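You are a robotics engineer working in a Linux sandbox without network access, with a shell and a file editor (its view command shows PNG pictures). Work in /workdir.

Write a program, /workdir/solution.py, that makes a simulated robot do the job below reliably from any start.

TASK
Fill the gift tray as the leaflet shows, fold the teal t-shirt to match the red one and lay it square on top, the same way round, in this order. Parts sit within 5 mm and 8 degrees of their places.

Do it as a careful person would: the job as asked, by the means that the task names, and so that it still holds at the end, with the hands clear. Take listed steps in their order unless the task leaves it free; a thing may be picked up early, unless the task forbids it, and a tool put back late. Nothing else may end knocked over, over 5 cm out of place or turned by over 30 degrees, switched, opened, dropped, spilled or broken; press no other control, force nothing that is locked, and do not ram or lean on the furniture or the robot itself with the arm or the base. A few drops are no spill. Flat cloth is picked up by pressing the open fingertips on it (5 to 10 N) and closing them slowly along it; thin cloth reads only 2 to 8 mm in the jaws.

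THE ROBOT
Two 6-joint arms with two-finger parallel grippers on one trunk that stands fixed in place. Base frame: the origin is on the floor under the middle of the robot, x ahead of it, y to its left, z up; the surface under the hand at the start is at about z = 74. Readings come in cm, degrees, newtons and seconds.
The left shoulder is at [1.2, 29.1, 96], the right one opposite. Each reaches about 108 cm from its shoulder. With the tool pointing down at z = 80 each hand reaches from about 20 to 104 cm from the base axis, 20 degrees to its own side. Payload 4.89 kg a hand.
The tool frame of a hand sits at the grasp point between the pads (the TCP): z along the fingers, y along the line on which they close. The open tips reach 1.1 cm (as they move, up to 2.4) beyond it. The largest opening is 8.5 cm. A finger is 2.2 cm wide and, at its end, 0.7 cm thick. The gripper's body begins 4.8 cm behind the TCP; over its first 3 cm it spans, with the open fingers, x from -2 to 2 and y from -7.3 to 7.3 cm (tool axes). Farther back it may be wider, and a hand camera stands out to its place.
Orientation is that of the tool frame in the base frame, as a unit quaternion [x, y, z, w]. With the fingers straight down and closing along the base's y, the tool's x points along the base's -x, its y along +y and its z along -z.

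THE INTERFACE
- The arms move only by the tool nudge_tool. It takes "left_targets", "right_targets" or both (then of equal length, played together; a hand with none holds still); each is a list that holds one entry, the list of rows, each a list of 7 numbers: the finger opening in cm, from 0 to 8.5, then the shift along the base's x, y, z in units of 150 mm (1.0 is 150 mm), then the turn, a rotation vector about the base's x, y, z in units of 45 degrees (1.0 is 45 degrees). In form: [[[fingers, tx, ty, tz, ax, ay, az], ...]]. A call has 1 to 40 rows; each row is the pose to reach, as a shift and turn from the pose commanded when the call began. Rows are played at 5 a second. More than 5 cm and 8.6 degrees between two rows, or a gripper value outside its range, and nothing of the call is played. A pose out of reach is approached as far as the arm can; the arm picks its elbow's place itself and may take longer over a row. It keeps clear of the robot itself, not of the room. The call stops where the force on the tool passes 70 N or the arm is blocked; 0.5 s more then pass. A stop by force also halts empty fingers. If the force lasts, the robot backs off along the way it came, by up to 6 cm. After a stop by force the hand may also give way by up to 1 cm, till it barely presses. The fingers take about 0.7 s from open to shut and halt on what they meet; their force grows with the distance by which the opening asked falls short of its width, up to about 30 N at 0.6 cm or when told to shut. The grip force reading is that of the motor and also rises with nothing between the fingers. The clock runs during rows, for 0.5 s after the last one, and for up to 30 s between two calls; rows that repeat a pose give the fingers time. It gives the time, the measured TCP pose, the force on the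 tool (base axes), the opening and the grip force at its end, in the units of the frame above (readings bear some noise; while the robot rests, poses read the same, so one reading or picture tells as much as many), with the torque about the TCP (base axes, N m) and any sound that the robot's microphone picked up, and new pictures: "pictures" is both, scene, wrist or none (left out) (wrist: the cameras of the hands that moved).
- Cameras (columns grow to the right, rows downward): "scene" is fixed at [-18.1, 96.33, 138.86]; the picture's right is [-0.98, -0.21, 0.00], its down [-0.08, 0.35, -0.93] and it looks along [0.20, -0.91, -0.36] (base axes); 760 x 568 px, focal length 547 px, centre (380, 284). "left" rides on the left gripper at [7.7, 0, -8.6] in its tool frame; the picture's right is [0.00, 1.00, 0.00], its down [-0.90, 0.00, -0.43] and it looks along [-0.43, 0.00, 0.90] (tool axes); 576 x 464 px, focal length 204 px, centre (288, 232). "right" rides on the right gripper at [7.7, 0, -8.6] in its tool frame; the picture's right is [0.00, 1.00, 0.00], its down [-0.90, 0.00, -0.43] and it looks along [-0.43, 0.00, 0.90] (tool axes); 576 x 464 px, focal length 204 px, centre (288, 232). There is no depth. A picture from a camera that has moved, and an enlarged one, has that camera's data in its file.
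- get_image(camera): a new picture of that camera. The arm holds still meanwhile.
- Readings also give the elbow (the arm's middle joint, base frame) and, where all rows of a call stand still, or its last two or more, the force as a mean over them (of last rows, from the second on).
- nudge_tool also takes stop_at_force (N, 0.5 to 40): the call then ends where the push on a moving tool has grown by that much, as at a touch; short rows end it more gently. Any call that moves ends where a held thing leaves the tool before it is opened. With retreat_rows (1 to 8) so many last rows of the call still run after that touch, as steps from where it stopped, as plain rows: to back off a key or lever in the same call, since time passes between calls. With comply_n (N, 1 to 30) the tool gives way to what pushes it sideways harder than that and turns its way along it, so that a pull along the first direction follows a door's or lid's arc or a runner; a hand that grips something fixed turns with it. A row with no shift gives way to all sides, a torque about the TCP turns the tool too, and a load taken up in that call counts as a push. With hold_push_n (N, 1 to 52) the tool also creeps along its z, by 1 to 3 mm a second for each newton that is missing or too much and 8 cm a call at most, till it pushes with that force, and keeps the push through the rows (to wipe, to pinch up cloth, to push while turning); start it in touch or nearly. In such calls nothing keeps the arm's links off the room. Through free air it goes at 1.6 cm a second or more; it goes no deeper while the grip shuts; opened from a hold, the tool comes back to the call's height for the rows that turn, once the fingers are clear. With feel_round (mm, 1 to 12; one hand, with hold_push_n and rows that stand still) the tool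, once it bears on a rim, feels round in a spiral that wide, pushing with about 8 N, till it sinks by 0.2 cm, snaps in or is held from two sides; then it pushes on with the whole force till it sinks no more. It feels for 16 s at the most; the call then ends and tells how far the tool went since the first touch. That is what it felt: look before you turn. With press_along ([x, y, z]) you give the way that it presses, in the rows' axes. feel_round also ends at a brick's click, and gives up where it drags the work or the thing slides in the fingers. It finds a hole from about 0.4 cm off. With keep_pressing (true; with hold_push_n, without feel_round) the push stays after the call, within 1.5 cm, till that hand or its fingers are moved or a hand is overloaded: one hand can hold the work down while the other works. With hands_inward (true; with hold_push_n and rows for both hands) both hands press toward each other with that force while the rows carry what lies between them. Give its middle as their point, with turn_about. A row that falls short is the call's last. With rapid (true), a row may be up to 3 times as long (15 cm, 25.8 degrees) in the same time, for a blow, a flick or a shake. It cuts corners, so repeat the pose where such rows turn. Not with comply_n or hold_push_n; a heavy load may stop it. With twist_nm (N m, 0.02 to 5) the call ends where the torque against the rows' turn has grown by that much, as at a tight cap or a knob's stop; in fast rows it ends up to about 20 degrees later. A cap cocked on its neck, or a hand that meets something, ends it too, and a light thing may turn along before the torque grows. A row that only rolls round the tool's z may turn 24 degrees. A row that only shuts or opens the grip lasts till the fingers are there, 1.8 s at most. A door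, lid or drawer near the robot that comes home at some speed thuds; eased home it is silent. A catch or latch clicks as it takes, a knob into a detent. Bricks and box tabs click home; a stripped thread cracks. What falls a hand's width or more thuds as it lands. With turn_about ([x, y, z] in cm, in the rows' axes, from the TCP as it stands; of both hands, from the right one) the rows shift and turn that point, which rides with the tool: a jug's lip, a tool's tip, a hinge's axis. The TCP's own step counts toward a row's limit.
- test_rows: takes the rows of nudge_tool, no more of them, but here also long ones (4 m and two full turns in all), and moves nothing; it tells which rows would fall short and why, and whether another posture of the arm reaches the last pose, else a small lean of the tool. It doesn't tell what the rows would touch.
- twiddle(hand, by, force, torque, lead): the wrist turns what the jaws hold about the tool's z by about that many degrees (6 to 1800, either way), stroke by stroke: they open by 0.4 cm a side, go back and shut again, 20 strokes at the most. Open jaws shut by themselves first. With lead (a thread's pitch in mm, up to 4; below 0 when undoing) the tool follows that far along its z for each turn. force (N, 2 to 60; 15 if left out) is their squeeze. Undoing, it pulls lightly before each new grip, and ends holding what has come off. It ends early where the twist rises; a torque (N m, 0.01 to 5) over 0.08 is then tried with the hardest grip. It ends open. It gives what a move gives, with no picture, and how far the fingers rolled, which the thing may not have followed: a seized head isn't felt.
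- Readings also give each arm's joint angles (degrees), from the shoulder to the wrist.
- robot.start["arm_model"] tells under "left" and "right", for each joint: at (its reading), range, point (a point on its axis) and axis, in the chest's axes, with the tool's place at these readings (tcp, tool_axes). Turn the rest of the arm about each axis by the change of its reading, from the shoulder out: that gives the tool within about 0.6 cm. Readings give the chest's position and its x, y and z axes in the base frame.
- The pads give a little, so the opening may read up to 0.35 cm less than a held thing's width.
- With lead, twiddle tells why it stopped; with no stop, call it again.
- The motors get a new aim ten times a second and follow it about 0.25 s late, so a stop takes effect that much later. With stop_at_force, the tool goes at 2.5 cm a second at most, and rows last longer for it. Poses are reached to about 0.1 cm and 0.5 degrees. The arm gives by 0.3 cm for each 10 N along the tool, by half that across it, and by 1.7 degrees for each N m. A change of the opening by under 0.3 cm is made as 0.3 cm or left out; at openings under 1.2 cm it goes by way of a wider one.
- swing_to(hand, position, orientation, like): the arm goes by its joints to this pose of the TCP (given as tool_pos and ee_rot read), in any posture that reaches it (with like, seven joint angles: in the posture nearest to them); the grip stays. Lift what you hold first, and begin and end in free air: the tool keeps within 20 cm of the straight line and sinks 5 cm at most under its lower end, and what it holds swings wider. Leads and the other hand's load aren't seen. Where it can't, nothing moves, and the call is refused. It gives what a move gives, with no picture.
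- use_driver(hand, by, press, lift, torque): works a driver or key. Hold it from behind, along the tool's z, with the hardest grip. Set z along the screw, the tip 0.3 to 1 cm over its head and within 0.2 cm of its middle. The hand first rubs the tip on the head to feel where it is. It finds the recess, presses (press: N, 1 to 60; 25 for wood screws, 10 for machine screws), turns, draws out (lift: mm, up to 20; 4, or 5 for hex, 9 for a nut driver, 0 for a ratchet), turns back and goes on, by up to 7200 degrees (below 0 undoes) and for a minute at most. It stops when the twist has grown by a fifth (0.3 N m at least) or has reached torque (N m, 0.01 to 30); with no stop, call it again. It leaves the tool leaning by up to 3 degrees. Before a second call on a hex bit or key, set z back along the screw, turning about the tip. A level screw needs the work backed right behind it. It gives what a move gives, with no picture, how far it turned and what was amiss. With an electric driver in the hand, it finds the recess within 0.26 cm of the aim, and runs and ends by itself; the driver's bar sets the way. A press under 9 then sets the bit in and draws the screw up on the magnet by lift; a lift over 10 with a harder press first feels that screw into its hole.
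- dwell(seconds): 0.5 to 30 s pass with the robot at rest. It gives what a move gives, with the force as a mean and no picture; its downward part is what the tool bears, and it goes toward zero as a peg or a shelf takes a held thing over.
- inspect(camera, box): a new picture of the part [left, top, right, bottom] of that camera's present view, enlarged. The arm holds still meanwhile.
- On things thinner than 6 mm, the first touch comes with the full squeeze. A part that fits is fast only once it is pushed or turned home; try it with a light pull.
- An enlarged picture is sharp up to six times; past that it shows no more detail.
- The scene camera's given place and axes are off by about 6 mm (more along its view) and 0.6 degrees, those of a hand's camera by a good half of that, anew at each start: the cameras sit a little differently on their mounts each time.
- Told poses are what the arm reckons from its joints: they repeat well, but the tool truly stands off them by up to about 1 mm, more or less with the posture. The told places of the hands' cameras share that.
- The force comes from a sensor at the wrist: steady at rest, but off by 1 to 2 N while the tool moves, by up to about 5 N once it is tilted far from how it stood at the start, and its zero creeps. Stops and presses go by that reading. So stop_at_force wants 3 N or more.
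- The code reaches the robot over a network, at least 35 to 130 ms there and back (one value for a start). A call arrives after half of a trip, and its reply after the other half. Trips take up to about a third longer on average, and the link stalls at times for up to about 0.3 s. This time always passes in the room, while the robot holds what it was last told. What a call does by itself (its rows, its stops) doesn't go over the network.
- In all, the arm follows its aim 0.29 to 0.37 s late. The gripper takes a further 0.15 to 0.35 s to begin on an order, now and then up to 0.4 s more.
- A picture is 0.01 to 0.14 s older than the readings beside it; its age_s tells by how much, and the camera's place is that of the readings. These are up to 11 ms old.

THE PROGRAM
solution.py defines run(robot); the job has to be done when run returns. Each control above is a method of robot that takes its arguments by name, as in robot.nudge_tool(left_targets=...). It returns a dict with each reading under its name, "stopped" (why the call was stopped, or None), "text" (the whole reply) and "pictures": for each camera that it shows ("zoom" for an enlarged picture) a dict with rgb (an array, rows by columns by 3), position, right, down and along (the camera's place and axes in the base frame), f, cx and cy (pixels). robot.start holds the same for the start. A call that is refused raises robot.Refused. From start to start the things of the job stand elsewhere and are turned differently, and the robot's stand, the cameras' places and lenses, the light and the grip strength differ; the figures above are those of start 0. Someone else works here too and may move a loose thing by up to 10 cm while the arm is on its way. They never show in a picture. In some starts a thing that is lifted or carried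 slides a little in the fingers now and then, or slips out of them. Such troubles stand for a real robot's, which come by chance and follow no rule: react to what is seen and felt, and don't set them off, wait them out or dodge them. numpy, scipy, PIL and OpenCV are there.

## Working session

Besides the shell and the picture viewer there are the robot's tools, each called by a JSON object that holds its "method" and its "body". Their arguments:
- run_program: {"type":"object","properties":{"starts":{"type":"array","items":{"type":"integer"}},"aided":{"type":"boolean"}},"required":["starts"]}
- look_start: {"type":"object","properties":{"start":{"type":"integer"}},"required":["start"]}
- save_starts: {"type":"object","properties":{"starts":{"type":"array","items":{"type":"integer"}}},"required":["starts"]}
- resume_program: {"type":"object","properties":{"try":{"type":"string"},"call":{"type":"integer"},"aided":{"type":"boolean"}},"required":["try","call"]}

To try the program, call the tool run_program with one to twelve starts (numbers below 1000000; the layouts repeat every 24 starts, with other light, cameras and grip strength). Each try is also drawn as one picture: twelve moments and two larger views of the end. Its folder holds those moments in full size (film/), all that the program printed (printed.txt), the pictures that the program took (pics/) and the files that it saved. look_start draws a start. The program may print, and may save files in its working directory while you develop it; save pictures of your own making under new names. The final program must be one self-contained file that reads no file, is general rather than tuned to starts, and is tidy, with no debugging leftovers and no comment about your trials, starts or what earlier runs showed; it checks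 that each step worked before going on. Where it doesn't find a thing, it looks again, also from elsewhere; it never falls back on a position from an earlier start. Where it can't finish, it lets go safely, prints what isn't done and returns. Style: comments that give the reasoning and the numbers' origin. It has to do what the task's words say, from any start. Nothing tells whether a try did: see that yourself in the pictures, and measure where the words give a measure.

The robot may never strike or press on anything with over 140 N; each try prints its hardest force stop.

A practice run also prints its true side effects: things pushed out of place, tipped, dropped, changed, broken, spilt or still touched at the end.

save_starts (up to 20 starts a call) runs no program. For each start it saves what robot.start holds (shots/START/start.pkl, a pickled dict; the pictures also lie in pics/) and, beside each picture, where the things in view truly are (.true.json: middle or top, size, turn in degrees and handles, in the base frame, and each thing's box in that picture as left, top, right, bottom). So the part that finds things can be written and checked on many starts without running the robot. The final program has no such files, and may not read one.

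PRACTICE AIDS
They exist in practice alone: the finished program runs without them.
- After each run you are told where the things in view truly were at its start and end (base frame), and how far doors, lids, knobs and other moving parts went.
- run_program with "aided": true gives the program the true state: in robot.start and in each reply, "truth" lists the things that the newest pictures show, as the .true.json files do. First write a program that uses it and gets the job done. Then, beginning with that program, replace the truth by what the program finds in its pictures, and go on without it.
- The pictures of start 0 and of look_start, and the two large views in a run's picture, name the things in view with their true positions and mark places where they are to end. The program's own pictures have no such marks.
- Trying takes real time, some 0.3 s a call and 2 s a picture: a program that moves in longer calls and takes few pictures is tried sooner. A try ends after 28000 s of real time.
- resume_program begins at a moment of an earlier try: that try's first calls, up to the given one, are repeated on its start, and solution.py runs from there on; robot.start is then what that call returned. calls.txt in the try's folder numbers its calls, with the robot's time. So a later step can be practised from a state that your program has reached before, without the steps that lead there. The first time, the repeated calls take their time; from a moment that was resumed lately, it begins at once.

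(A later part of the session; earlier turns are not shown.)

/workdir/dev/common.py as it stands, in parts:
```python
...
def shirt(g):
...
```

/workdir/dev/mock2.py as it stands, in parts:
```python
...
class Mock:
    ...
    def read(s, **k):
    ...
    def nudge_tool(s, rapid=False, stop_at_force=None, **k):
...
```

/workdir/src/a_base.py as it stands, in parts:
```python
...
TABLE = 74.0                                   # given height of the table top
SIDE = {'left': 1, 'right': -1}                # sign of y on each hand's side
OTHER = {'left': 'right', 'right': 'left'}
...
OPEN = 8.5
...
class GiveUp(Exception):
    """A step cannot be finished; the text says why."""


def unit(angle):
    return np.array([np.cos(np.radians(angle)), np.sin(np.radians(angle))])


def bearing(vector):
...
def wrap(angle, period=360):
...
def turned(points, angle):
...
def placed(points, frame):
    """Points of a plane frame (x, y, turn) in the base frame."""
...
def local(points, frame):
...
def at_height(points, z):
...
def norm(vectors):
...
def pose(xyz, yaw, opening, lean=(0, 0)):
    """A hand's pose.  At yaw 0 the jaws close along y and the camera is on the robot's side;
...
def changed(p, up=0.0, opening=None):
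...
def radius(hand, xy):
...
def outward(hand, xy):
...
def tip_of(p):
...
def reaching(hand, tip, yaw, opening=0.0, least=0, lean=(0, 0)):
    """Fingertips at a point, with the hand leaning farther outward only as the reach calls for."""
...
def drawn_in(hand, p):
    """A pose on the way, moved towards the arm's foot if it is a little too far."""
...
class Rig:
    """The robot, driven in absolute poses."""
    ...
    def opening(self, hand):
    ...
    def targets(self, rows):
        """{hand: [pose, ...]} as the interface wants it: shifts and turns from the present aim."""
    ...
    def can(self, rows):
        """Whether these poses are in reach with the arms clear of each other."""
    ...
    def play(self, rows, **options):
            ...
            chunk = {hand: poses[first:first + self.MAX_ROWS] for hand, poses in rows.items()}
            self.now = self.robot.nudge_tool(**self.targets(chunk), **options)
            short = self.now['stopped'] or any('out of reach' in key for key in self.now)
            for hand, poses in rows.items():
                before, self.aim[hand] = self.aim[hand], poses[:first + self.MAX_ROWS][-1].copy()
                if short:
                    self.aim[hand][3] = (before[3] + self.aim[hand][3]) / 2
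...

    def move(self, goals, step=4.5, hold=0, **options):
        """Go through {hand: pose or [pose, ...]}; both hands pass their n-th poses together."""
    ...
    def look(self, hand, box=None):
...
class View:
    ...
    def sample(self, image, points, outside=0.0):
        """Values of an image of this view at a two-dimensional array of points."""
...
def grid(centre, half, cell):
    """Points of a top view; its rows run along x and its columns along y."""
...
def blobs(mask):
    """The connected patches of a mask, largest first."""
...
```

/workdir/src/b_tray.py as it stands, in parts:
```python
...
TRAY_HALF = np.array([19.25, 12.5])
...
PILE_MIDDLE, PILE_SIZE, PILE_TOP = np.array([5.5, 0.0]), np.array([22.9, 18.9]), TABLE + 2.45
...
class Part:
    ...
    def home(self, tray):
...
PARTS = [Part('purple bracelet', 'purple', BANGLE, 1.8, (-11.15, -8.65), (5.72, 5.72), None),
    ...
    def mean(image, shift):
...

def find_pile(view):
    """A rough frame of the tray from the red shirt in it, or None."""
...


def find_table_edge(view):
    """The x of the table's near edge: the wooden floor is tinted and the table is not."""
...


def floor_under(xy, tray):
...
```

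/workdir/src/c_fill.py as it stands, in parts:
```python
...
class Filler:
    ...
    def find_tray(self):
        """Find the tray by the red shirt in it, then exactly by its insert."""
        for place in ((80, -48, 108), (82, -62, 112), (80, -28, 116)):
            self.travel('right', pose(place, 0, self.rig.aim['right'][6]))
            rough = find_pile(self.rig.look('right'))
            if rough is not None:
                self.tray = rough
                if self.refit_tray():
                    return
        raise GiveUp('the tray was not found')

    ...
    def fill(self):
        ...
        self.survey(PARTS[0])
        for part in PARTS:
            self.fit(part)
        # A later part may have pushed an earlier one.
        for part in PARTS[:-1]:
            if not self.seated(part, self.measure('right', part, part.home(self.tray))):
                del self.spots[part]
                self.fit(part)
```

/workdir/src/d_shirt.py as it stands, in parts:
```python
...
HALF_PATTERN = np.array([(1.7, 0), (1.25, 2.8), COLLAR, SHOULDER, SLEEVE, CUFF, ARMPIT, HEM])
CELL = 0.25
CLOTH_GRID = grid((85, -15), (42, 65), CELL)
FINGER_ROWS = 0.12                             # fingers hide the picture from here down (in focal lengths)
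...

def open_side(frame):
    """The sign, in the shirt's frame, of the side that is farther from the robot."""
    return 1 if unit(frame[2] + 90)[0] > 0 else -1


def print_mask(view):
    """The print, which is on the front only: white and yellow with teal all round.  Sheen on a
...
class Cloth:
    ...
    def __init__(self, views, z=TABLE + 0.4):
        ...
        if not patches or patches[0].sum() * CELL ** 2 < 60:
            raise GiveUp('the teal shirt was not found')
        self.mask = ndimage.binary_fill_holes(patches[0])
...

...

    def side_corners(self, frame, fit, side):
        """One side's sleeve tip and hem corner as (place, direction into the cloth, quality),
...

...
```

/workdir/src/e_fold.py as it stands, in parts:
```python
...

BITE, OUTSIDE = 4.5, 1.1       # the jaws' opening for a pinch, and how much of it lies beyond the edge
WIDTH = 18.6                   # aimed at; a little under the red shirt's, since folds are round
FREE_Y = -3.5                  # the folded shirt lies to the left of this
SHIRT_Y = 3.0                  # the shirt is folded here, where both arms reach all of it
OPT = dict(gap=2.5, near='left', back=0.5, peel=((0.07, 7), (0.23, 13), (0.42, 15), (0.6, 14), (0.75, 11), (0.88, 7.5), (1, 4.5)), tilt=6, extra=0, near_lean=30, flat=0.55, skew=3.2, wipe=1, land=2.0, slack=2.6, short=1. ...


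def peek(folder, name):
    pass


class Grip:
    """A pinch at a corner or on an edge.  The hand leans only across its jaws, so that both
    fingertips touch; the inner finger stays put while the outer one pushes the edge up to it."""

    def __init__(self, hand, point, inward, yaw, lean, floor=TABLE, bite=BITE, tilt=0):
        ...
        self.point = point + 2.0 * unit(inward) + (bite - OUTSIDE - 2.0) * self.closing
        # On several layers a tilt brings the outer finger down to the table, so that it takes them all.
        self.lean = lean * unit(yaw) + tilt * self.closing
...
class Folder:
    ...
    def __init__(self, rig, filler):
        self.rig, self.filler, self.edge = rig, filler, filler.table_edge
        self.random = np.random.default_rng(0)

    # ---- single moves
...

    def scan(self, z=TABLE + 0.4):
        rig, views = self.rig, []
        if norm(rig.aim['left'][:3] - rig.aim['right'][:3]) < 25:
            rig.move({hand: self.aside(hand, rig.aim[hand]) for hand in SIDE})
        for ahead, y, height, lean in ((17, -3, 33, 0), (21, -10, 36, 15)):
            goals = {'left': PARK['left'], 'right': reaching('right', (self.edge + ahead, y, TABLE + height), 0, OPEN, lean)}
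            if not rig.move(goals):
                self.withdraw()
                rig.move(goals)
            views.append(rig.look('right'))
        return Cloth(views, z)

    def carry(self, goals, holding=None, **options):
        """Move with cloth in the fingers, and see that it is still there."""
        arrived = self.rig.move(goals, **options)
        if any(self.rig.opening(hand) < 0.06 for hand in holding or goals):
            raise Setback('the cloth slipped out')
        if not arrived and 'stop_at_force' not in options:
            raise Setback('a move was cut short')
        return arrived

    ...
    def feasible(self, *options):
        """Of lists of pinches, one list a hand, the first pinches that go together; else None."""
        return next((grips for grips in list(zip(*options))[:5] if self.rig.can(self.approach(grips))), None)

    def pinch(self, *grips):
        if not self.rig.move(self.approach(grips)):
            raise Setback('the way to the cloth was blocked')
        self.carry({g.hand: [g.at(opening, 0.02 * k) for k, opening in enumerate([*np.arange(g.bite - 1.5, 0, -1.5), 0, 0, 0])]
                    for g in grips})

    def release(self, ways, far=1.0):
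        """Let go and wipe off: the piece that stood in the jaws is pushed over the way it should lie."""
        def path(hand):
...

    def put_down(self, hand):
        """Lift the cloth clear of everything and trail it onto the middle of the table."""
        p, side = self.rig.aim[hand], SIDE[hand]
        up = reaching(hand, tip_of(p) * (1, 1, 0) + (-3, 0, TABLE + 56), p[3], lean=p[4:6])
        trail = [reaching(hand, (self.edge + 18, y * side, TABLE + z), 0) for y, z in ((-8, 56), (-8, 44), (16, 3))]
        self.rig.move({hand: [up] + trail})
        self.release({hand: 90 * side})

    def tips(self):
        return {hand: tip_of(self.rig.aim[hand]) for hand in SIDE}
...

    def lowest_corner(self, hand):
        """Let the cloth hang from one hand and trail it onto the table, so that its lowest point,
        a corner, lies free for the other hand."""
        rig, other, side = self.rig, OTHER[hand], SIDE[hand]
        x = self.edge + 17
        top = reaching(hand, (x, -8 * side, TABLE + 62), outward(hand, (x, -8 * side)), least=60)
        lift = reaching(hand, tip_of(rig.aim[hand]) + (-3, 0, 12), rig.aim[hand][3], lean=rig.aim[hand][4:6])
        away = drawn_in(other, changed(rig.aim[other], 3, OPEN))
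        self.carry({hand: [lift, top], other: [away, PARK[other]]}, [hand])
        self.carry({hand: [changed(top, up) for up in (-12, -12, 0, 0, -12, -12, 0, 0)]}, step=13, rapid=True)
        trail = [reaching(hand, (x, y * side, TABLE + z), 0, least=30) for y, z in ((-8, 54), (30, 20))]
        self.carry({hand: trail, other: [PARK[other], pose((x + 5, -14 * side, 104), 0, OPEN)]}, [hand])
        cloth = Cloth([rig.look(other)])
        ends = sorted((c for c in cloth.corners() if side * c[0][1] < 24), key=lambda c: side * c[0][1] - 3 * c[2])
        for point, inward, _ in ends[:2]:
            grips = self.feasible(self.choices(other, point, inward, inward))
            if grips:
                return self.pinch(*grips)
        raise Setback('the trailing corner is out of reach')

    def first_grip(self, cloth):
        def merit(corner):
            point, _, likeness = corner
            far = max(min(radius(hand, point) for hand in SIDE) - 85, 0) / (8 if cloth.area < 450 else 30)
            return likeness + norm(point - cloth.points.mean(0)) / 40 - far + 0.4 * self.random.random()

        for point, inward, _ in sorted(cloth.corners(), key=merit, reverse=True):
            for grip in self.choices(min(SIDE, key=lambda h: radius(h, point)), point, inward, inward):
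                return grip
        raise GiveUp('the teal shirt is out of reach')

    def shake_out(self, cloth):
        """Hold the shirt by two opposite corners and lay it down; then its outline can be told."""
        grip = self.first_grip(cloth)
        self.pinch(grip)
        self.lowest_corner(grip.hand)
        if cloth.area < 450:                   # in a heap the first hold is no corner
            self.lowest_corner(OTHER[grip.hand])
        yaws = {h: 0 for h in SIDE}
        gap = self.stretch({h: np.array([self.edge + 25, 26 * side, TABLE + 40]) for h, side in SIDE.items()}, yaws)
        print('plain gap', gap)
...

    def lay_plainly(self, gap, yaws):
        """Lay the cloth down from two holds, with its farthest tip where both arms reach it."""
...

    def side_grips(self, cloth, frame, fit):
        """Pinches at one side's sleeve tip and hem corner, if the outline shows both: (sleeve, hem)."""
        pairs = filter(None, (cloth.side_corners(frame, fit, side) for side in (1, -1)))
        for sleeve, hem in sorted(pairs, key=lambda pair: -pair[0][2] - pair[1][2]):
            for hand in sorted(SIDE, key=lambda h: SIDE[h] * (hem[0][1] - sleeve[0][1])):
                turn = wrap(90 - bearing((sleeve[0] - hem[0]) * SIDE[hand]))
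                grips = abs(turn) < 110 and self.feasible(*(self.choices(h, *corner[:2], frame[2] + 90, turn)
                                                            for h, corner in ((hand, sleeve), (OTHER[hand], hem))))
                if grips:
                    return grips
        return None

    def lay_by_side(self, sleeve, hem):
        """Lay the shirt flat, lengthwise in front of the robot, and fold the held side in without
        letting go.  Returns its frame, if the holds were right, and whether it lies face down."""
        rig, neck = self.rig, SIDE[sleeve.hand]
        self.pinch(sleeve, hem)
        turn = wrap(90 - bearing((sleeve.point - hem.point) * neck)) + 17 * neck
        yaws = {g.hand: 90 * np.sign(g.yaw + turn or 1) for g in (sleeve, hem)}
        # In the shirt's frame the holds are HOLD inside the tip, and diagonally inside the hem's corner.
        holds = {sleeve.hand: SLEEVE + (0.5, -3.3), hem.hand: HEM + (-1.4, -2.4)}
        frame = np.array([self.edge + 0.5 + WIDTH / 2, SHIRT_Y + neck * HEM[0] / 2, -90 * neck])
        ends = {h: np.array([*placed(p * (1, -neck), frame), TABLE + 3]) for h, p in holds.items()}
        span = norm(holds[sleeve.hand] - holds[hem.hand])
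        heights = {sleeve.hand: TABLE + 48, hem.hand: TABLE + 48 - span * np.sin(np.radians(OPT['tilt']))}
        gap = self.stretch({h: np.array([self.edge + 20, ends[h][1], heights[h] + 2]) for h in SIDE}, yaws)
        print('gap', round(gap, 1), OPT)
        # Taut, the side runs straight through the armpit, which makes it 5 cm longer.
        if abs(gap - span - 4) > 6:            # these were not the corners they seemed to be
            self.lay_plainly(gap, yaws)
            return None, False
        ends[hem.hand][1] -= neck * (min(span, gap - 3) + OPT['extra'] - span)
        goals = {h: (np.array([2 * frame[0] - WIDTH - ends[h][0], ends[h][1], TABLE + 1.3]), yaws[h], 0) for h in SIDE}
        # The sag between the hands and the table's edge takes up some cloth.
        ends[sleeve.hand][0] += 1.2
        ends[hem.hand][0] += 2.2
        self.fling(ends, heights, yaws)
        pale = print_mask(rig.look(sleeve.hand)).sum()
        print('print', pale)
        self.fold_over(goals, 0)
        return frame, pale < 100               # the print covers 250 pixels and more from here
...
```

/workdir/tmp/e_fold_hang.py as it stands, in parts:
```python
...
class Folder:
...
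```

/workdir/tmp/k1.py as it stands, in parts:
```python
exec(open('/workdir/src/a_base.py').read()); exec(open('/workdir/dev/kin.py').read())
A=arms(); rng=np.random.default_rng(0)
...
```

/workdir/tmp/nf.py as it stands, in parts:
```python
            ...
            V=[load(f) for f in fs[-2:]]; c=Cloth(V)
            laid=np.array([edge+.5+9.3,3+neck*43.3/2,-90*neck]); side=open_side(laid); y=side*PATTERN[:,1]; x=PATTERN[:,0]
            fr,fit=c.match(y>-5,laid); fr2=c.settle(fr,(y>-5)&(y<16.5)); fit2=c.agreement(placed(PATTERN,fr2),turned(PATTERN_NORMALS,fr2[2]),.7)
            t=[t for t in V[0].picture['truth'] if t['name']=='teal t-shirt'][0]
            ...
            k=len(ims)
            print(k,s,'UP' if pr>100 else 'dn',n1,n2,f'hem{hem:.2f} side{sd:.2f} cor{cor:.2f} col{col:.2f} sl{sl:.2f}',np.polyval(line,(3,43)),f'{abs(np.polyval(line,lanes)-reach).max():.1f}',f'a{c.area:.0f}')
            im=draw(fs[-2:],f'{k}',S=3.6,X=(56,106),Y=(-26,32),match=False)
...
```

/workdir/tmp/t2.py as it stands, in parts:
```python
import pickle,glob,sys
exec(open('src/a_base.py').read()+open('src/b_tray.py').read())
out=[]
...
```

View /workdir/tmp/m2.png

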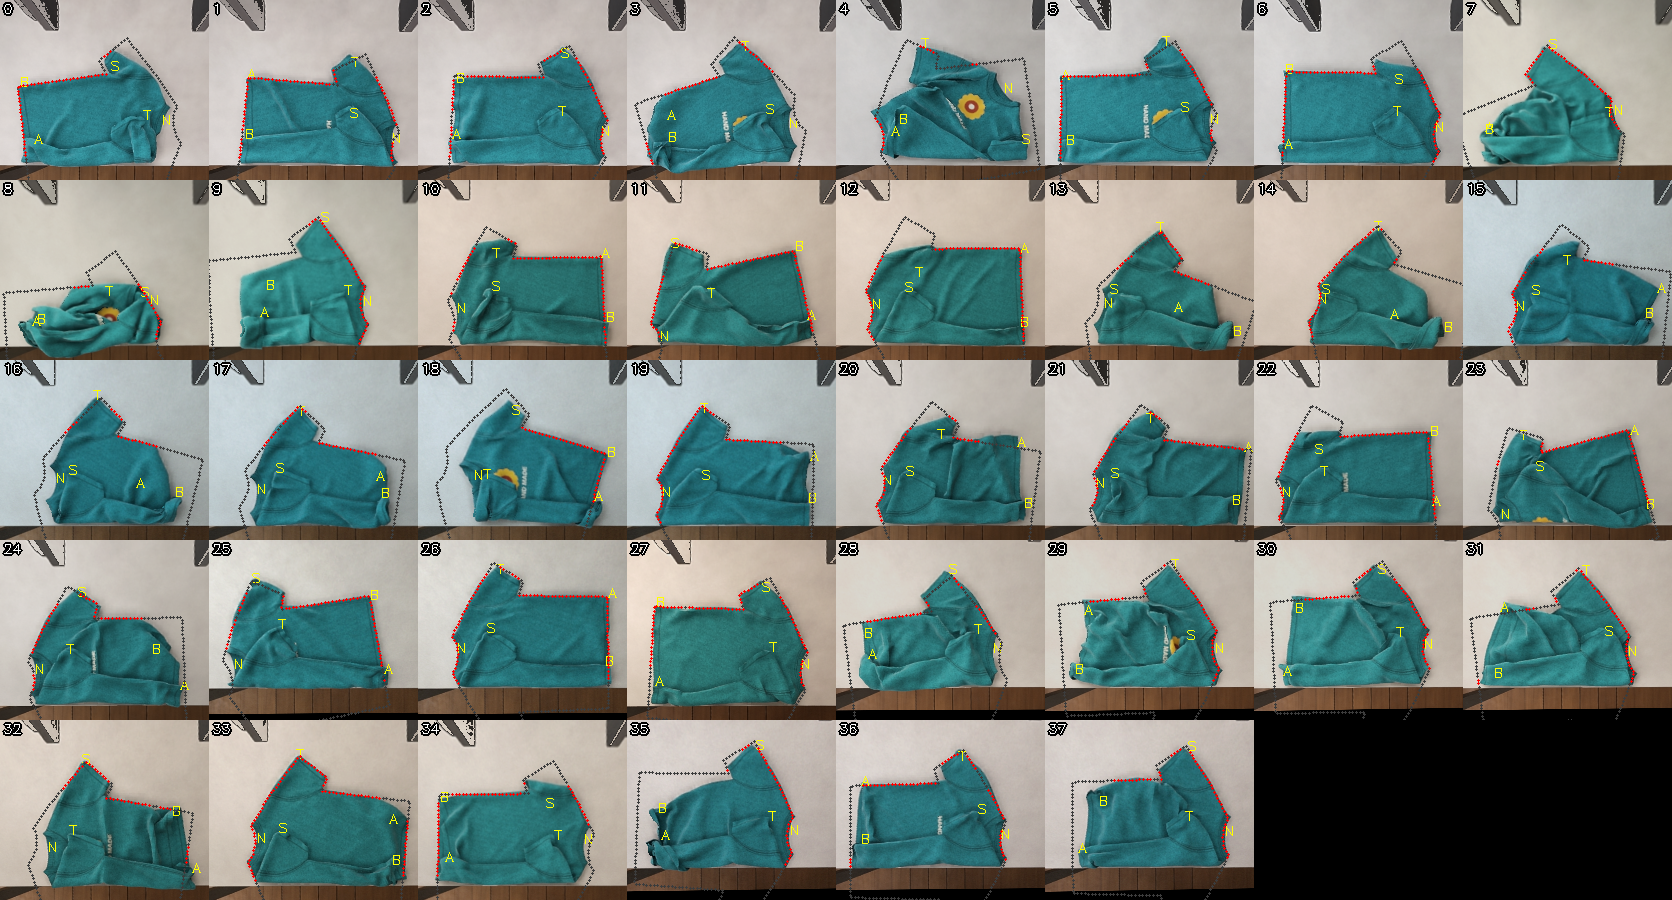

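```bash
cd /workdir; cp -r src tmp/src_0030; python3 - <<'EOF'
import re
def sub(f,a,b,n=1):
    s=open(f).read(); assert s.count(a)>=1,(f,a); open(f,'w').write(s.replace(a,b) if n==0 else s.replace(a,b,n))
A='src/a_base.py'
sub(A,'''    """A step cannot be finished; the text says why."""
''','''    """A step cannot be finished; the text says why."""


class Setback(Exception):
    """A move with the cloth went wrong; the work goes on from whatever lies there."""
''')
sub(A,'''            self.now = self.robot.nudge_tool(**self.targets(chunk), **options)
''','''            try:
                self.now = self.robot.nudge_tool(**self.targets(chunk), **options)
            except self.robot.Refused:         # nothing of the call was played
                return False
''')
B='src/b_tray.py'
s=open(B).read()
i=s.index('def find_pile'); j=s.index('def find_table_edge')
s=s[:i]+'''def guess_tray(view):
    """Rough frames of the tray, both ways round, from the folded shirt that lies on top in it."""
    points, cell = grid((82, -40), (36, 50), 0.25), 0.25
    for colour in ('red', 'teal'):
        mask = view.sample(view.mask(colour), at_height(points, PILE_TOP))
        for blob in blobs(cv2.morphologyEx(mask, cv2.MORPH_OPEN, np.ones((5, 5), np.uint8)))[:1]:
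            middle, size, turn = cv2.minAreaRect(points[blob].astype(np.float32))
            if blob.sum() * cell ** 2 > 0.6 * PILE_SIZE.prod() and norm(np.sort(size)[::-1] - PILE_SIZE) < 4:
                turn = wrap(turn + (0 if size[0] > size[1] else 90) - 45, 180) + 45
                for way in (turn, wrap(turn + 180)):
                    yield np.array([*(middle - turned(PILE_MIDDLE, way)), way])


'''+s[j:]
open(B,'w').write(s)
C='src/c_fill.py'
sub(C,'''        """Find the tray by the red shirt in it, then exactly by its insert."""''','''        """Find the tray by the shirt in it, then exactly by its insert."""''')
sub(C,'''            rough = find_pile(self.rig.look('right'))
            if rough is not None:
                self.tray = rough
                if self.refit_tray():
                    return
''','''            for self.tray in guess_tray(self.rig.look('right')):
                if self.refit_tray():
                    return
''')
sub(C,'''        for part in PARTS:
            self.fit(part)
        # A later part may have pushed an earlier one.
        for part in PARTS[:-1]:
            if not self.seated(part, self.measure('right', part, part.home(self.tray))):
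                del self.spots[part]
                self.fit(part)
''','''        for part in PARTS:
            self.fit(part)
        self.check(PARTS[:-1])                 # a later part may have pushed an earlier one

    def check(self, parts):
        """Look that these parts still sit in their pockets, and put back any that does not."""
        self.spots = {part: part.home(self.tray)[:2] for part in PARTS}
        for part in parts:
            if not self.seated(part, self.measure('right', part, part.home(self.tray))):
                del self.spots[part]
                self.fit(part)
''')
D='src/d_shirt.py'
sub(D,'''def open_side(frame):
    """The sign, in the shirt's frame, of the side that is farther from the robot."""
    return 1 if unit(frame[2] + 90)[0] > 0 else -1


''','')
sub(D,'''            raise GiveUp('the teal shirt was not found')''','''            raise Setback('the teal shirt is not in sight')''')
sub(D,'''CELL = 0.25
''','''UPPER_ARM = SHOULDER + 0.45 * (SLEEVE - SHOULDER)    # the line from here to the hem's corner runs in cloth
CELL = 0.25
''')
s=open(D).read()
i=s.index('    def side_corners'); j=s.index('    def box')
s=s[:i]+'''    def corner_at(self, frame, fit, corner, side, within=9):
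        """The sleeve's tip or the hem's corner on one side, as place and direction into the cloth.
        Where it does not lie flat, the outline's nearest tip stands in for it.  None if there is none."""
        point, inward = placed(corner * (1, side), frame), frame[2] + side * (-135 if corner is HEM else -77)
        if fit[norm(PATTERN - corner * (1, side)) < 4].mean() > 0.75:
            return point, inward
        tip = min(self.corners(), key=lambda c: norm(c[0] - point) + abs(wrap(c[1] - inward)) / 15)
        return tip[:2] if norm(tip[0] - point) < within and abs(wrap(tip[1] - inward)) < 70 else None

    def upper_arm(self, frame, side):
        """The same for the upper edge of a sleeve, which shows even where the tip is tucked under."""
        gap, k = self.tree.query(placed(UPPER_ARM * (1, side), frame))
        inward = bearing(-self.normals.take(range(k - 4, k + 5), axis=0, mode='wrap').sum(0))
        return (self.rim[k], inward) if gap < 5 and abs(wrap(inward - frame[2] + side * 45)) < 60 else None

    def long_edged(self, point):
        """Whether both edges at a corner run straight for 13 cm: at the hem they do, a cuff has 10."""
        k = self.tree.query(point)[1]
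        return (norm(self.rim.take([k - 26, k + 26], axis=0, mode='wrap') - self.rim[k]) > 12.4).all()

'''+s[j:]
open(D,'w').write(s)
EOF
cat > tmp/nf2.py <<'EOF'
s=open('/workdir/tmp/nf.py').read()
s=s.replace("side=open_side(laid)","side=neck").replace("fr2=c.settle(fr,(y>-5)&(y<16.5))","fr2=c.settle(fr,(x<3.5)&(y>-6))").replace("print(k,s,","col>.6 and print(k,s,").replace("f'hem{hem:.2f} side{sd:.2f} cor{cor:.2f} col{col:.2f} sl{sl:.2f}',","f'{col:.2f}',")
exec(s)
EOF
python3 tmp/nf2.py 018 $(seq 12 23)
```

```text
1 12 UP [1.7 1.6] [1.3 0.5] 0.94 [5.7 5.4] 0.2 a977
2 12 dn [1.7 1. ] [1.2 0.6] 1.00 [7.2 9.2] 0.3 a1038
5 13 UP [1.9 1.7] [1.2 0.1] 1.00 [9.9 8.7] 0.2 a1071
6 13 dn [1.4 0.7] [1.3 0.1] 1.00 [8.3 8.6] 0.2 a1066
7 14 dn [1.1 1.1] [1.  0.8] 0.95 [ 25.6 -27.9] 73.7 a790
8 14 UP [ 2.9 10.1] [ 3.  10.3] 0.71 [ 14.9 -24.9] 76.1 a556
9 14 dn [1.3 0.9] [1.1 0.2] 1.00 [ 36.2 -44.7] 63.4 a841
10 15 dn [2.3 2.4] [1.4 1.6] 0.80 [6.  8.4] 0.6 a1002
11 15 UP [1.4 0.4] [ 1.3 -0. ] 0.72 [1.4 9.4] 1.3 a976
12 15 dn [1.5 0.5] [1.3 0.5] 1.00 [ 8.9 11. ] 0.3 a1089
14 15 dn [1.5 1.1] [1.3 0.2] 0.97 [ 35.4 -49.1] 59.4 a754
15 16 dn [1.5 0.5] [1.3 0.3] 1.00 [10.1  3.5] 10.1 a853
19 16 dn [1.6 0.6] [1.4 0.2] 0.97 [7.3 5.7] 0.3 a989
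20 17 dn [1.1 1.1] [0.9 0.3] 0.93 [10.2  2.9] 0.6 a937
21 17 dn [1.3 1.9] [0.9 0.8] 0.95 [8.8 5. ] 0.4 a968
22 17 UP [1.3 1. ] [1.  0.1] 1.00 [7.1 8.8] 0.3 a1008
23 17 dn [2.5 2.1] [1.2 2.6] 0.64 [-1.8 12.3] 1.4 a906
24 17 UP [1.6 1.2] [ 1.  -0.2] 1.00 [7.9 9.9] 0.4 a952
25 18 UP [2.8 1.5] [1.2 0.9] 0.69 [ 4.8 11.7] 0.3 a1010
26 18 dn [1.3 1.1] [1.2 0.6] 0.99 [8.5 8.2] 0.3 a1105
27 19 dn [1.7 0.7] [1.2 0.1] 1.00 [ 8.9 11.4] 0.6 a1128
29 20 UP [1.3 0.5] [ 1.2 -0.5] 1.00 [10.2  5.2] 1.0 a948
30 20 dn [1.4 0.7] [1.2 0.3] 1.00 [8.9 8.9] 0.4 a974
31 20 UP [1.5 0.6] [ 1.3 -0.3] 1.00 [8.2 2.3] 0.2 a905
33 21 dn [1.9 0.7] [1.5 0.1] 0.95 [10.5  7.3] 0.4 a1100
35 23 dn [1.3 0.7] [ 1.1 -0. ] 1.00 [9.4 8.8] 5.4 a908
36 23 UP [1.8 0.7] [1.2 0.1] 0.97 [6.8 7.7] 0.5 a978
37 23 dn [1.3 0.7] [1.1 0.4] 1.00 [7.6 7.8] 0.3 a967
```

```bash
cd /workdir; python3 - <<'EOF'
f='src/e_fold.py'; s=open(f).read()
def cut(a,b,new):
    global s
    i=s.index(a); j=s.index(b,i) if b else len(s); s=s[:i]+new+s[j:]
def sub(a,b):
    global s
    assert a in s,a; s=s.replace(a,b,1)
cut('class Setback','class Grip','''BITE, OUTSIDE = 4.5, 1.1       # the jaws' opening for a pinch, and how much of it lies beyond the edge
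WIDTH = 18.7                   # aimed at: the red shirt's, less the roundness of the folds
SHIRT_Y = 3.0                  # the shirt is folded about this y, where both arms reach all of it
FREE_Y = -3.5                  # the folded shirt ends up left of this, so the tray fits beside it
FAR = -1                       # with the collar at the right, the shirt's y axis points at the robot
ROUNDS = 24                    # of laying the shirt down, before the work is given up
OPT = dict(hold='mid', tilt=6, clear=3, sag=1.5, adj=0.3, slack=2.5, back=0.0)


def peek(folder, name):
    pass


''')
sub('''        # On several layers a tilt''','''        self.seized = self.point + (self.closing / max(norm(self.closing), 0.1) - self.closing) * bite / 2
        # On several layers a tilt''')
sub('''        self.random = np.random.default_rng(0)
''','''        self.random, self.rounds = np.random.default_rng(0), 0
        self.tray_home = None                  # where the tray belongs while it is drawn away
''')
cut('    def scan(','    def carry(','''    def scan(self, z=TABLE + 0.4):
        """The shirt from above, with the hands out of the way; z is the height of its outline."""
        rig = self.rig
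        if norm(rig.aim['left'][:3] - rig.aim['right'][:3]) < 25:
            rig.move({hand: self.aside(hand, rig.aim[hand]) for hand in SIDE})
        for shift in (0, -35, 12):
            views = []
            for ahead, y, height, lean in ((17, -3, 33, 0), (21, -10, 36, 15)):
                eye = reaching('right', (self.edge + ahead, y + shift, TABLE + height), 0, OPEN, lean)
                if not rig.move({'left': PARK['left'], 'right': eye}):
                    self.withdraw()
                    rig.move({'right': eye})
                views.append(rig.look('right'))
            try:
                return Cloth(views, z)
            except Setback:
                continue
        raise GiveUp('the teal shirt was not found')

''')
sub('''        return next((grips for grips in list(zip(*options))[:5] if self.rig.can(self.approach(grips))), None)
''','''        for grips in list(zip(*options))[:5]:
            rows = self.approach(grips)
            if self.rig.can({g.hand: rows[g.hand] + [g.at(0)] for g in grips}):
                return grips
        return None
''')
cut('    def pinch(','    def release(','''    def pinch(self, *grips):
        if not self.rig.move(self.approach(grips)):
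            raise Setback('the way to the cloth was blocked')
        if not self.rig.move({g.hand: [g.at(opening, 0.02 * k) for k, opening in enumerate((3, 1.5, 0, 0, 0))] for g in grips}):
            self.rig.move({g.hand: changed(self.rig.aim[g.hand], opening=0) for g in grips}, hold=3)
        self.check_hold(g.hand for g in grips)

''')
sub('''        if any(self.rig.opening(hand) < 0.06 for hand in holding or goals):
            raise Setback('the cloth slipped out')
''','''        self.check_hold(holding or goals)
''')
sub('''    def carry(self, goals''','''    def check_hold(self, hands):
        if any(self.rig.opening(hand) < 0.06 for hand in hands):       # one layer reads 0.1 or more
            raise Setback('the cloth is not in the fingers')

    def carry(self, goals''')
cut('    def put_down(','    def tips(','''    def put_down(self, hand):
        """Lift the cloth clear of everything and trail it onto the table, left of where the tray can be."""
        p = self.rig.aim[hand]
        up = reaching(hand, tip_of(p) * (1, 1, 0) + (-3, 0, TABLE + 56), p[3], lean=p[4:6])
        trail = [reaching(hand, (self.edge + 15, y, TABLE + z), 0) for y, z in ((6, 56), (6, 40), (22, 3))]
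        self.rig.move({hand: [up] + trail})
        self.release({hand: 90})

''')
cut('    def lowest_corner(','    def lay_plainly(','''    def lowest_corner(self, hand):
        """Let the cloth hang from one hand and trail it onto the table, so that its lowest point,
        a corner, lies free for the other hand."""
        rig, other, side = self.rig, OTHER[hand], SIDE[hand]
        x = self.edge + 17
        top = reaching(hand, (x, -8 * side, TABLE + 62), outward(hand, (x, -8 * side)), least=60)
        lift = reaching(hand, tip_of(rig.aim[hand]) + (-3, 0, 12), rig.aim[hand][3], lean=rig.aim[hand][4:6])
        away = drawn_in(other, changed(rig.aim[other], 3, OPEN))
        self.carry({hand: [lift, top], other: [away, PARK[other]]}, [hand])
        self.carry({hand: [changed(top, up) for up in (-12, -12, 0, 0, -12, -12, 0, 0)]}, step=13, rapid=True)
        # A bunched shirt hangs so short that it ends next to the holding hand; it is then trailed lower.
        for trail in (((-8, 54), (30, 20)), ((-12, 44), (28, 7))):
            self.carry({hand: [reaching(hand, (x, y * side, TABLE + z), 0, least=30) for y, z in trail],
                        other: [PARK[other], pose((x + 5, -14 * side, 104), 0, OPEN)]}, [hand])
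            ends = sorted((c for c in Cloth([rig.look(other)]).corners() if side * c[0][1] < 15),
                          key=lambda c: side * c[0][1] - 3 * c[2])
            for point, inward, _ in ends[:2]:
                grips = self.feasible(self.choices(other, point, inward, inward))
                if grips:
                    return self.pinch(*grips)
            rig.move({other: PARK[other]})
        raise Setback('the trailing corner is out of reach')

    def first_grip(self, cloth, sleeves):
        """A corner to hang the shirt from.  The hands take turns at sleeve and hem, and the sleeve
        is wanted in the right hand.  Chance keeps a tangle from being taken the same way again."""
        def merit(corner):
            point, _, likeness = corner
            far = max(min(radius(hand, point) for hand in SIDE) - 85, 0) / (8 if cloth.area < 450 else 30)
            return likeness + norm(point - cloth.points.mean(0)) / 40 - far + 0.6 * self.random.random()

        corners = [('right', *tip) for tip in sleeves]
        for point, inward, _ in sorted(cloth.corners(), key=merit, reverse=True):
            hands = ('left', 'right') if cloth.area > 450 and cloth.long_edged(point) else ('right', 'left')
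            corners += [(hand, point, inward) for hand in hands]
        for hand, point, inward in corners:
            clear = (abs(local(point, self.filler.tray)) - TRAY_HALF).max() > 4
            grips = clear and self.feasible(self.choices(hand, point, inward, inward)[:2])
            if grips:
                return grips[0]
        raise GiveUp('the teal shirt is out of reach')

    def shake_out(self, cloth, sleeves):
        """Hold the shirt by two opposite corners and lay it down; then its outline can be told."""
        grip = self.first_grip(cloth, sleeves)
        print('FIRST', grip.hand, grip.point, len(sleeves))
        self.pinch(grip)
        hand, yaws = grip.hand, {h: 0 for h in SIDE}
        if cloth.area < 450:                   # a heap, in which the first hold is no corner
            self.lowest_corner(hand)
            hand = OTHER[hand]
        for _ in range(3):
            self.lowest_corner(hand)
            hand = OTHER[hand]
            gap = self.stretch({h: np.array([self.edge + 25, 26 * side, TABLE + 40]) for h, side in SIDE.items()}, yaws)
            print('plain gap', gap)
            if gap > 48.5:                     # a sleeve's tip is 51 cm from the far corners, the collar 48
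                break
        self.lay_plainly(gap, yaws)

''')
cut('    def side_grips(',None,'''    def side_grips(self, cloth, frame, fit):
        """Pinches on one side, the right hand's at the sleeve and the left hand's at the hem; or None."""
        turn = wrap(90 - frame[2])
        for side in sorted((1, -1), key=lambda s: -fit[(s * PATTERN[:, 1] > 10) & (PATTERN[:, 0] < 30)].sum()):
            sleeve = OPT['hold'] == 'tip' and cloth.corner_at(frame, fit, SLEEVE, side, 4) or cloth.upper_arm(frame, side)
            holds = {'right': sleeve, 'left': cloth.corner_at(frame, fit, HEM, side)}
            if all(holds.values()) and abs(turn) < 105:
                grips = self.feasible(*(self.choices(hand, *hold, frame[2] + 90, turn) for hand, hold in holds.items()))
                if grips:
                    return grips
        return None

    def lay_by_side(self, grips, frame):
        """Lay the shirt flat, with its collar to the right, and fold the held side in without
        letting go.  Returns its new frame, if the holds were right, and whether it lies face down."""
        self.pinch(*grips)
        yaws = {g.hand: 90 * np.sign(g.yaw + wrap(90 - frame[2]) or 1) for g in grips}
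        sleeve, hem = (abs(local(g.seized, frame)) for g in grips)
        holds = {'right': sleeve, 'left': np.array([hem[0], np.clip(hem[1], 9, 13)])}
        frame = np.array([self.edge + 0.5 + WIDTH / 2, SHIRT_Y - HEM[0] / 2, 90])
        ends = {h: at_height(placed(hold, frame), TABLE + 3) for h, hold in holds.items()}
        span = norm(holds['right'] - holds['left'])
        heights = {'right': TABLE + sleeve[1] + SLEEVE[1] + OPT['clear']}
        heights['left'] = heights['right'] - span * np.sin(np.radians(OPT['tilt']))
        gap = self.stretch({h: np.array([self.edge + 20, ends[h][1], heights[h] + 2]) for h in SIDE}, yaws)
        print('gap', round(gap, 1), 'span', round(span, 1), holds, OPT)
        if abs(gap - span - 3) > 6:            # the cloth stretches by 3 cm; these holds were not what they seemed
            self.lay_plainly(gap, yaws)
            return None, False
        ends['left'][1] += gap - OPT['slack'] - span
        goals = {h: (np.array([2 * frame[0] - WIDTH - ends[h][0] + OPT['adj'], ends[h][1], TABLE + 1.3]), yaws[h], 0) for h in SIDE}
        # The sag between the hands and the table's edge takes up some cloth.
        self.fling({h: end + (OPT['sag'], 0, 0) for h, end in ends.items()}, heights, yaws)
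        pale = print_mask(self.rig.look('right')).sum()
        print('print', pale)
        self.fold_over(goals, 0)
        return frame, pale < 100               # the print covers 250 pixels and more from here

    def fold_line(self, cloth, frame, fit):
        """If the shirt lies flat with its near side folded in well: two points of the line on which
        the far side is to be folded, parallel to that fold and with the collar midway.  Else None."""
        along, across = PATTERN[:, 0], FAR * PATTERN[:, 1]
        neckline = (along < 3.5) & (across > -6)
        collar = cloth.settle(frame, neckline)
        shown = cloth.agreement(placed(PATTERN[neckline], collar), turned(PATTERN_NORMALS[neckline], collar[2]), 0.7)
        neck = local(placed((0, 0.3 * FAR), collar), frame)
        lanes = np.arange(6, 42, 2.5)
        reach = cloth.edge(frame, 1, -FAR, lanes)
        line = np.polyfit(lanes, reach, 1)
        half = abs(np.polyval(line, 3) - neck[1])
        print('near_fold', frame, 'hem', round(fit[(along > 22) & (across > -5)].mean(), 2), 'corner', round(fit[norm(PATTERN - HEM * (1, FAR)) < 4].mean(), 2),
              'collar', round(shown.mean(), 2), neck, 'half', round(half, 1), 'skew', round(40 * line[0], 1), round(abs(np.polyval(line, lanes) - reach).max(), 1), cloth.print.sum() * CELL ** 2)
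        flat = (fit[(along > 22) & (across > -5)].mean() > 0.7 and fit[norm(PATTERN - HEM * (1, FAR)) < 4].mean() > 0.5
                and shown.mean() > 0.8 and norm(neck) < 2.5)
        straight = abs(np.polyval(line, lanes) - reach).max() < 1.2 and abs(40 * line[0]) < 3.2
        if not (flat and straight and abs(half - WIDTH / 2) < 1.8 and cloth.print.sum() * CELL ** 2 < 1.5):
            return None
        width = np.clip(2 * half, WIDTH - 0.6, WIDTH + 1.0)
        return placed([(x, np.polyval(line, x) + FAR * width) for x in (0, 43)], frame)

    def lay_out(self):
        """Work until the shirt lies flat and face down, with its near side folded in."""
        laid, face_down, lays = None, False, 0
        while True:
            cloth = self.scan()
            frame, fit = cloth.match() if laid is None else cloth.match(FAR * PATTERN[:, 1] > -5, laid)
            crease = self.fold_line(cloth, frame, fit) if laid is not None else None
            if face_down and crease is not None:
                return cloth, frame, fit, crease
            self.rounds += 1
            if self.rounds > ROUNDS:
                raise GiveUp('the teal shirt could not be spread out')
            # Crumpled shapes agree with the pattern at up to 50 of its points.  When laying by the
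            # side gets nowhere, a shake starts it afresh.
            known = laid is not None or fit.sum() > 52
            grips = known and lays < 6 and self.side_grips(cloth, frame, fit)
            print('SIDE', round(fit.sum()), grips and [(g.hand, g.point, round(g.yaw), g.lean) for g in grips])
            laid, face_down, lays = None, False, lays + 1 if grips else 0
            try:
                if grips:
                    laid, face_down = self.lay_by_side(grips, frame)
                else:
                    tips = [cloth.corner_at(frame, fit, SLEEVE, side, 3) for side in (1, -1) if known]
                    self.shake_out(cloth, sorted(filter(None, tips), key=lambda tip: -tip[0][0]))
            except Setback as setback:
                print(setback)
                self.recover()

    # ---- folding

    def fold_far_side(self, cloth, frame, fit, crease):
        """Fold the open side in along the crease."""
        across = bearing(crease[1] - crease[0]) - 90 * FAR
        holds = {'right': cloth.corner_at(frame, fit, SLEEVE, FAR, 4) or cloth.upper_arm(frame, FAR),
                 'left': cloth.corner_at(frame, fit, HEM, FAR)}
        grips = all(holds.values()) and self.feasible(*(self.choices(hand, *hold, across) for hand, hold in holds.items()))
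        if not grips:
            raise Setback('the far side is out of reach')
        print('far', [(g.hand, g.point, round(g.yaw), g.lean) for g in grips])
        self.pinch(*grips)
        goals = {}
        for grip in grips:
            mirrored = grip.point + 2 * unit(across) * ((crease[0] - grip.point) @ unit(across))
            slant = wrap(across + 90 - grip.yaw, 180)          # jaws that close across the fold work as a hinge
            goals[grip.hand] = at_height(mirrored, TABLE + 1.5), grip.yaw + slant * (abs(slant) < 50), 0
        self.fold_over(goals, across)

    def neat_box(self, cloth, direction, size):
        """The frame and size of the folded cloth, which must be a rectangle of about this size."""
        frame, found = cloth.box(direction)
        print('box', frame, found, round(cloth.area / found.prod(), 3))
        # The task allows 2.5 cm.  Round corners cost a neat parcel 7 % of its rectangle.
        if abs(found - size).max() > 2.2 or cloth.area < 0.87 * found.prod():
            raise Setback('the fold is not neat')
        return frame, found

    def end_grips(self, cloth, frame, size, **kind):
        """Two pinches on the left end of the folded shirt.  The hands stand one behind the other,
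        so the nearer one, the right, leans out of the way."""
        lanes = np.array([1, -1]) * (size[1] / 2 - 2.6)
        points = placed(np.c_[cloth.edge(frame, 0, 1, lanes), lanes], frame)
        for lean in (30, 40):
            grips = self.feasible(*(self.choices(hand, point, frame[2] + 180, frame[2], least_lean=least, **kind)[:2]
                                    for hand, point, least in zip(('right', 'left'), points, (lean, 0))))
            if grips:
                return grips
        raise Setback('the end of the shirt is out of reach')

    def fold_in_half(self):
        """Draw the strip to the left by its hem, which makes room for the tray, and bring the hem up to the collar."""
        cloth = self.scan(TABLE + 0.6)
        frame, size = self.neat_box(cloth, 90, (HEM[0], PILE_SIZE[1]))
        grips = self.end_grips(cloth, frame, size)
        self.pinch(*grips)
        holds = {g: local(g.point, frame) for g in grips}
        frame[:2] += unit(frame[2]) * max(FREE_Y + size[0] / 2 - frame[1], 0)
        frame[0] = max(frame[0], self.edge + 0.5 + size[1] / 2)
        self.carry({g.hand: [changed(g.at(0), 1), reaching(g.hand, at_height(placed(hold, frame), TABLE + 1.5), g.yaw, lean=g.lean)]
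                    for g, hold in holds.items()}, step=3)
        # The hem ends 1.9 cm short of the collar's points, level with the shoulders at the strip's sides.
        self.fold_over({g.hand: (at_height(placed((1.9 - x, y), frame), TABLE + 1.8), g.yaw, g.lean * (g.hand == 'right'))
                        for g, (x, y) in holds.items()}, frame[2] + 180, 0.8)

    def put_in_tray(self):
        """Bring the tray's far end up to the collar, peel the face-down parcel up by its fold and draw
        it over onto the red shirt.  It is never lifted clear, for hanging free the side folds spring open."""
        frame, size = self.neat_box(self.scan(TABLE + 0.9), 90, PILE_SIZE)
        self.filler.follow_tray()
        self.tray_home = self.filler.tray
        self.filler.slide_tray(np.array([*placed((-size[0] / 2 - 2.5 - TRAY_HALF[0], 0), frame), frame[2]]))
        cloth, tray = self.scan(TABLE + 0.9), self.filler.tray
        frame, size = self.neat_box(cloth, 90, PILE_SIZE)
        grips = self.end_grips(cloth, frame, size, tilt=3)
        self.pinch(*grips)
        # Share of the way and height: an arc as high as the parcel's free length allows.
        arc = ((0.07, 7), (0.23, 13), (0.42, 15), (0.6, 14), (0.75, 11), (0.88, 7.5), (1, 4.5))
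        paths = {}
        for grip in grips:
            way = placed(PILE_MIDDLE + local(grip.point, frame) * (-1, 1) + (OPT['back'], 0), tray) - grip.point
            paths[grip.hand] = [reaching(grip.hand, (*(grip.point + share * way), TABLE + z), grip.yaw, lean=grip.lean)
                                for share, z in arc]
        self.carry(paths, step=3)
        self.release({g.hand: tray[2] + 180 for g in grips}, 0.7)
        self.withdraw()

    def check_pile(self):
        """Look that the shirt lies neatly and square on the red one, with its printed front up."""
        self.filler.follow_tray()
        tray = self.filler.tray
        self.filler.travel('right', over('right', placed(PILE_MIDDLE, tray) - (2, 0), TABLE + 29))
        view = self.rig.look('right')
        peek(self, view)
        cloth = Cloth([view], PILE_TOP + 0.9)
        frame, size = self.neat_box(cloth, tray[2], PILE_SIZE)
        corners = np.array([(1, 1), (1, -1), (-1, 1), (-1, -1)]) / 2
        off = local(placed(corners * size, frame), tray) - PILE_MIDDLE - corners * PILE_SIZE
        print('in tray', local(frame[:2], tray) - PILE_MIDDLE, round(frame[2] - tray[2], 1), 'off', abs(off).max(0), 'print', cloth.print.sum() * CELL ** 2)
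        if abs(off).max() > 2.3 or cloth.print.sum() * CELL ** 2 < 40:     # the print covers 60 cm2
            raise Setback('the shirt does not lie square on the red one')

    # ---- putting things right

    def clear_tray(self):
        """Lift the shirt off the tray, if any of it lies there."""
        for _ in range(3):
            cloth = self.scan(TABLE + 1.5)
            points = local(cloth.points, self.filler.tray)
            outside = (abs(points) - TRAY_HALF).max(1)
            if outside.min() > -0.5:
                return
            # The fingers need a firm floor, the red shirt or the table, and cloth all round.
            room = np.maximum((PILE_SIZE / 2 - abs(points - PILE_MIDDLE)).min(1), outside - 3)
            point = cloth.points[np.argmax(np.minimum(room, cloth.tree.query(cloth.points)[0]))]
            floor = floor_under(point, self.filler.tray)
            for grip in (self.choices('right', point - (2, 0), 0, 0, floor=floor)
                         + self.choices('left', point - (2, 0), 0, 0, floor=floor))[:1]:
                try:
                    self.pinch(grip)
                except Setback:
                    pass
                self.let_go()

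    def return_tray(self):
        if self.tray_home is not None:
            self.filler.slide_tray(self.tray_home)
            self.tray_home = None

    def recover(self):
        """After a setback: hands empty, the shirt on the table and the tray in its place."""
        self.let_go()
        self.clear_tray()
        self.return_tray()

    def fold(self):
        while True:
            try:
                self.fold_far_side(*self.lay_out())
                self.fold_in_half()
                self.put_in_tray()
                self.check_pile()
                return self.return_tray()
            except Setback as setback:
                print(setback)
                if self.rounds >= ROUNDS:
                    raise GiveUp(str(setback))
                self.recover()


def run(robot):
    rig = Rig(robot)
    filler, folder = Filler(rig), None
    try:
        filler.fill()
        folder = Folder(rig, filler)
        folder.fold()
        filler.check(PARTS)                    # the tray has been moved since they were put in
    except (GiveUp, robot.Refused) as reason:
        print('Not done:', reason)
    try:
        if folder:
            folder.let_go()
            folder.return_tray()
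        for hand in SIDE:
            filler.travel(hand, PARK[hand])
    except (GiveUp, robot.Refused) as reason:
        print('Not tidied up:', reason)
''')
open(f,'w').write(s)
EOF
sed -n '/def let_go/,/def put_down/p' src/e_fold.py; cat tmp/t1.py | head -30
```

```text
    def let_go(self):
        """After a setback: one hand puts down whatever is still held, well inside the table."""
        rig = self.rig
        for hand in SIDE:
            rig.sync(hand)
        holding = [h for h in SIDE if rig.aim[h][6] == 0 and rig.opening(h) > 0.06]
        last = max(holding, key=lambda h: rig.aim[h][2], default=None)
        empty = [h for h in SIDE if h != last]
        rig.move({h: changed(rig.aim[h], 0.5, BITE) for h in empty}, hold=2)
        self.withdraw(empty)
        if last:
            self.put_down(last)
            self.withdraw([last])

    def put_down(self, hand):
exec(open('/workdir/dev/mock2.py').read().split("def trial")[0]); VERB=True
for edge in (59.8,64.5):
    m = Mock(); rig = Rig(m); f = Filler(rig); f.table_edge = edge; f.tray = np.array([edge + 24.2, -63, 0]); f.follow_tray = lambda: None
    fo = Folder(rig, f); m.scene=lambda who:[rect(f.tray, -5.5, 16.5, 9.3)] if 'look_in_tray' in who else [rect(np.array([edge+9.9,-4,92]),0,22.5,8.9)]
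    fo.put_in_tray(90); fo.look_in_tray(); f.slide_tray(np.array([edge + 24.2, -63, 0]))
```

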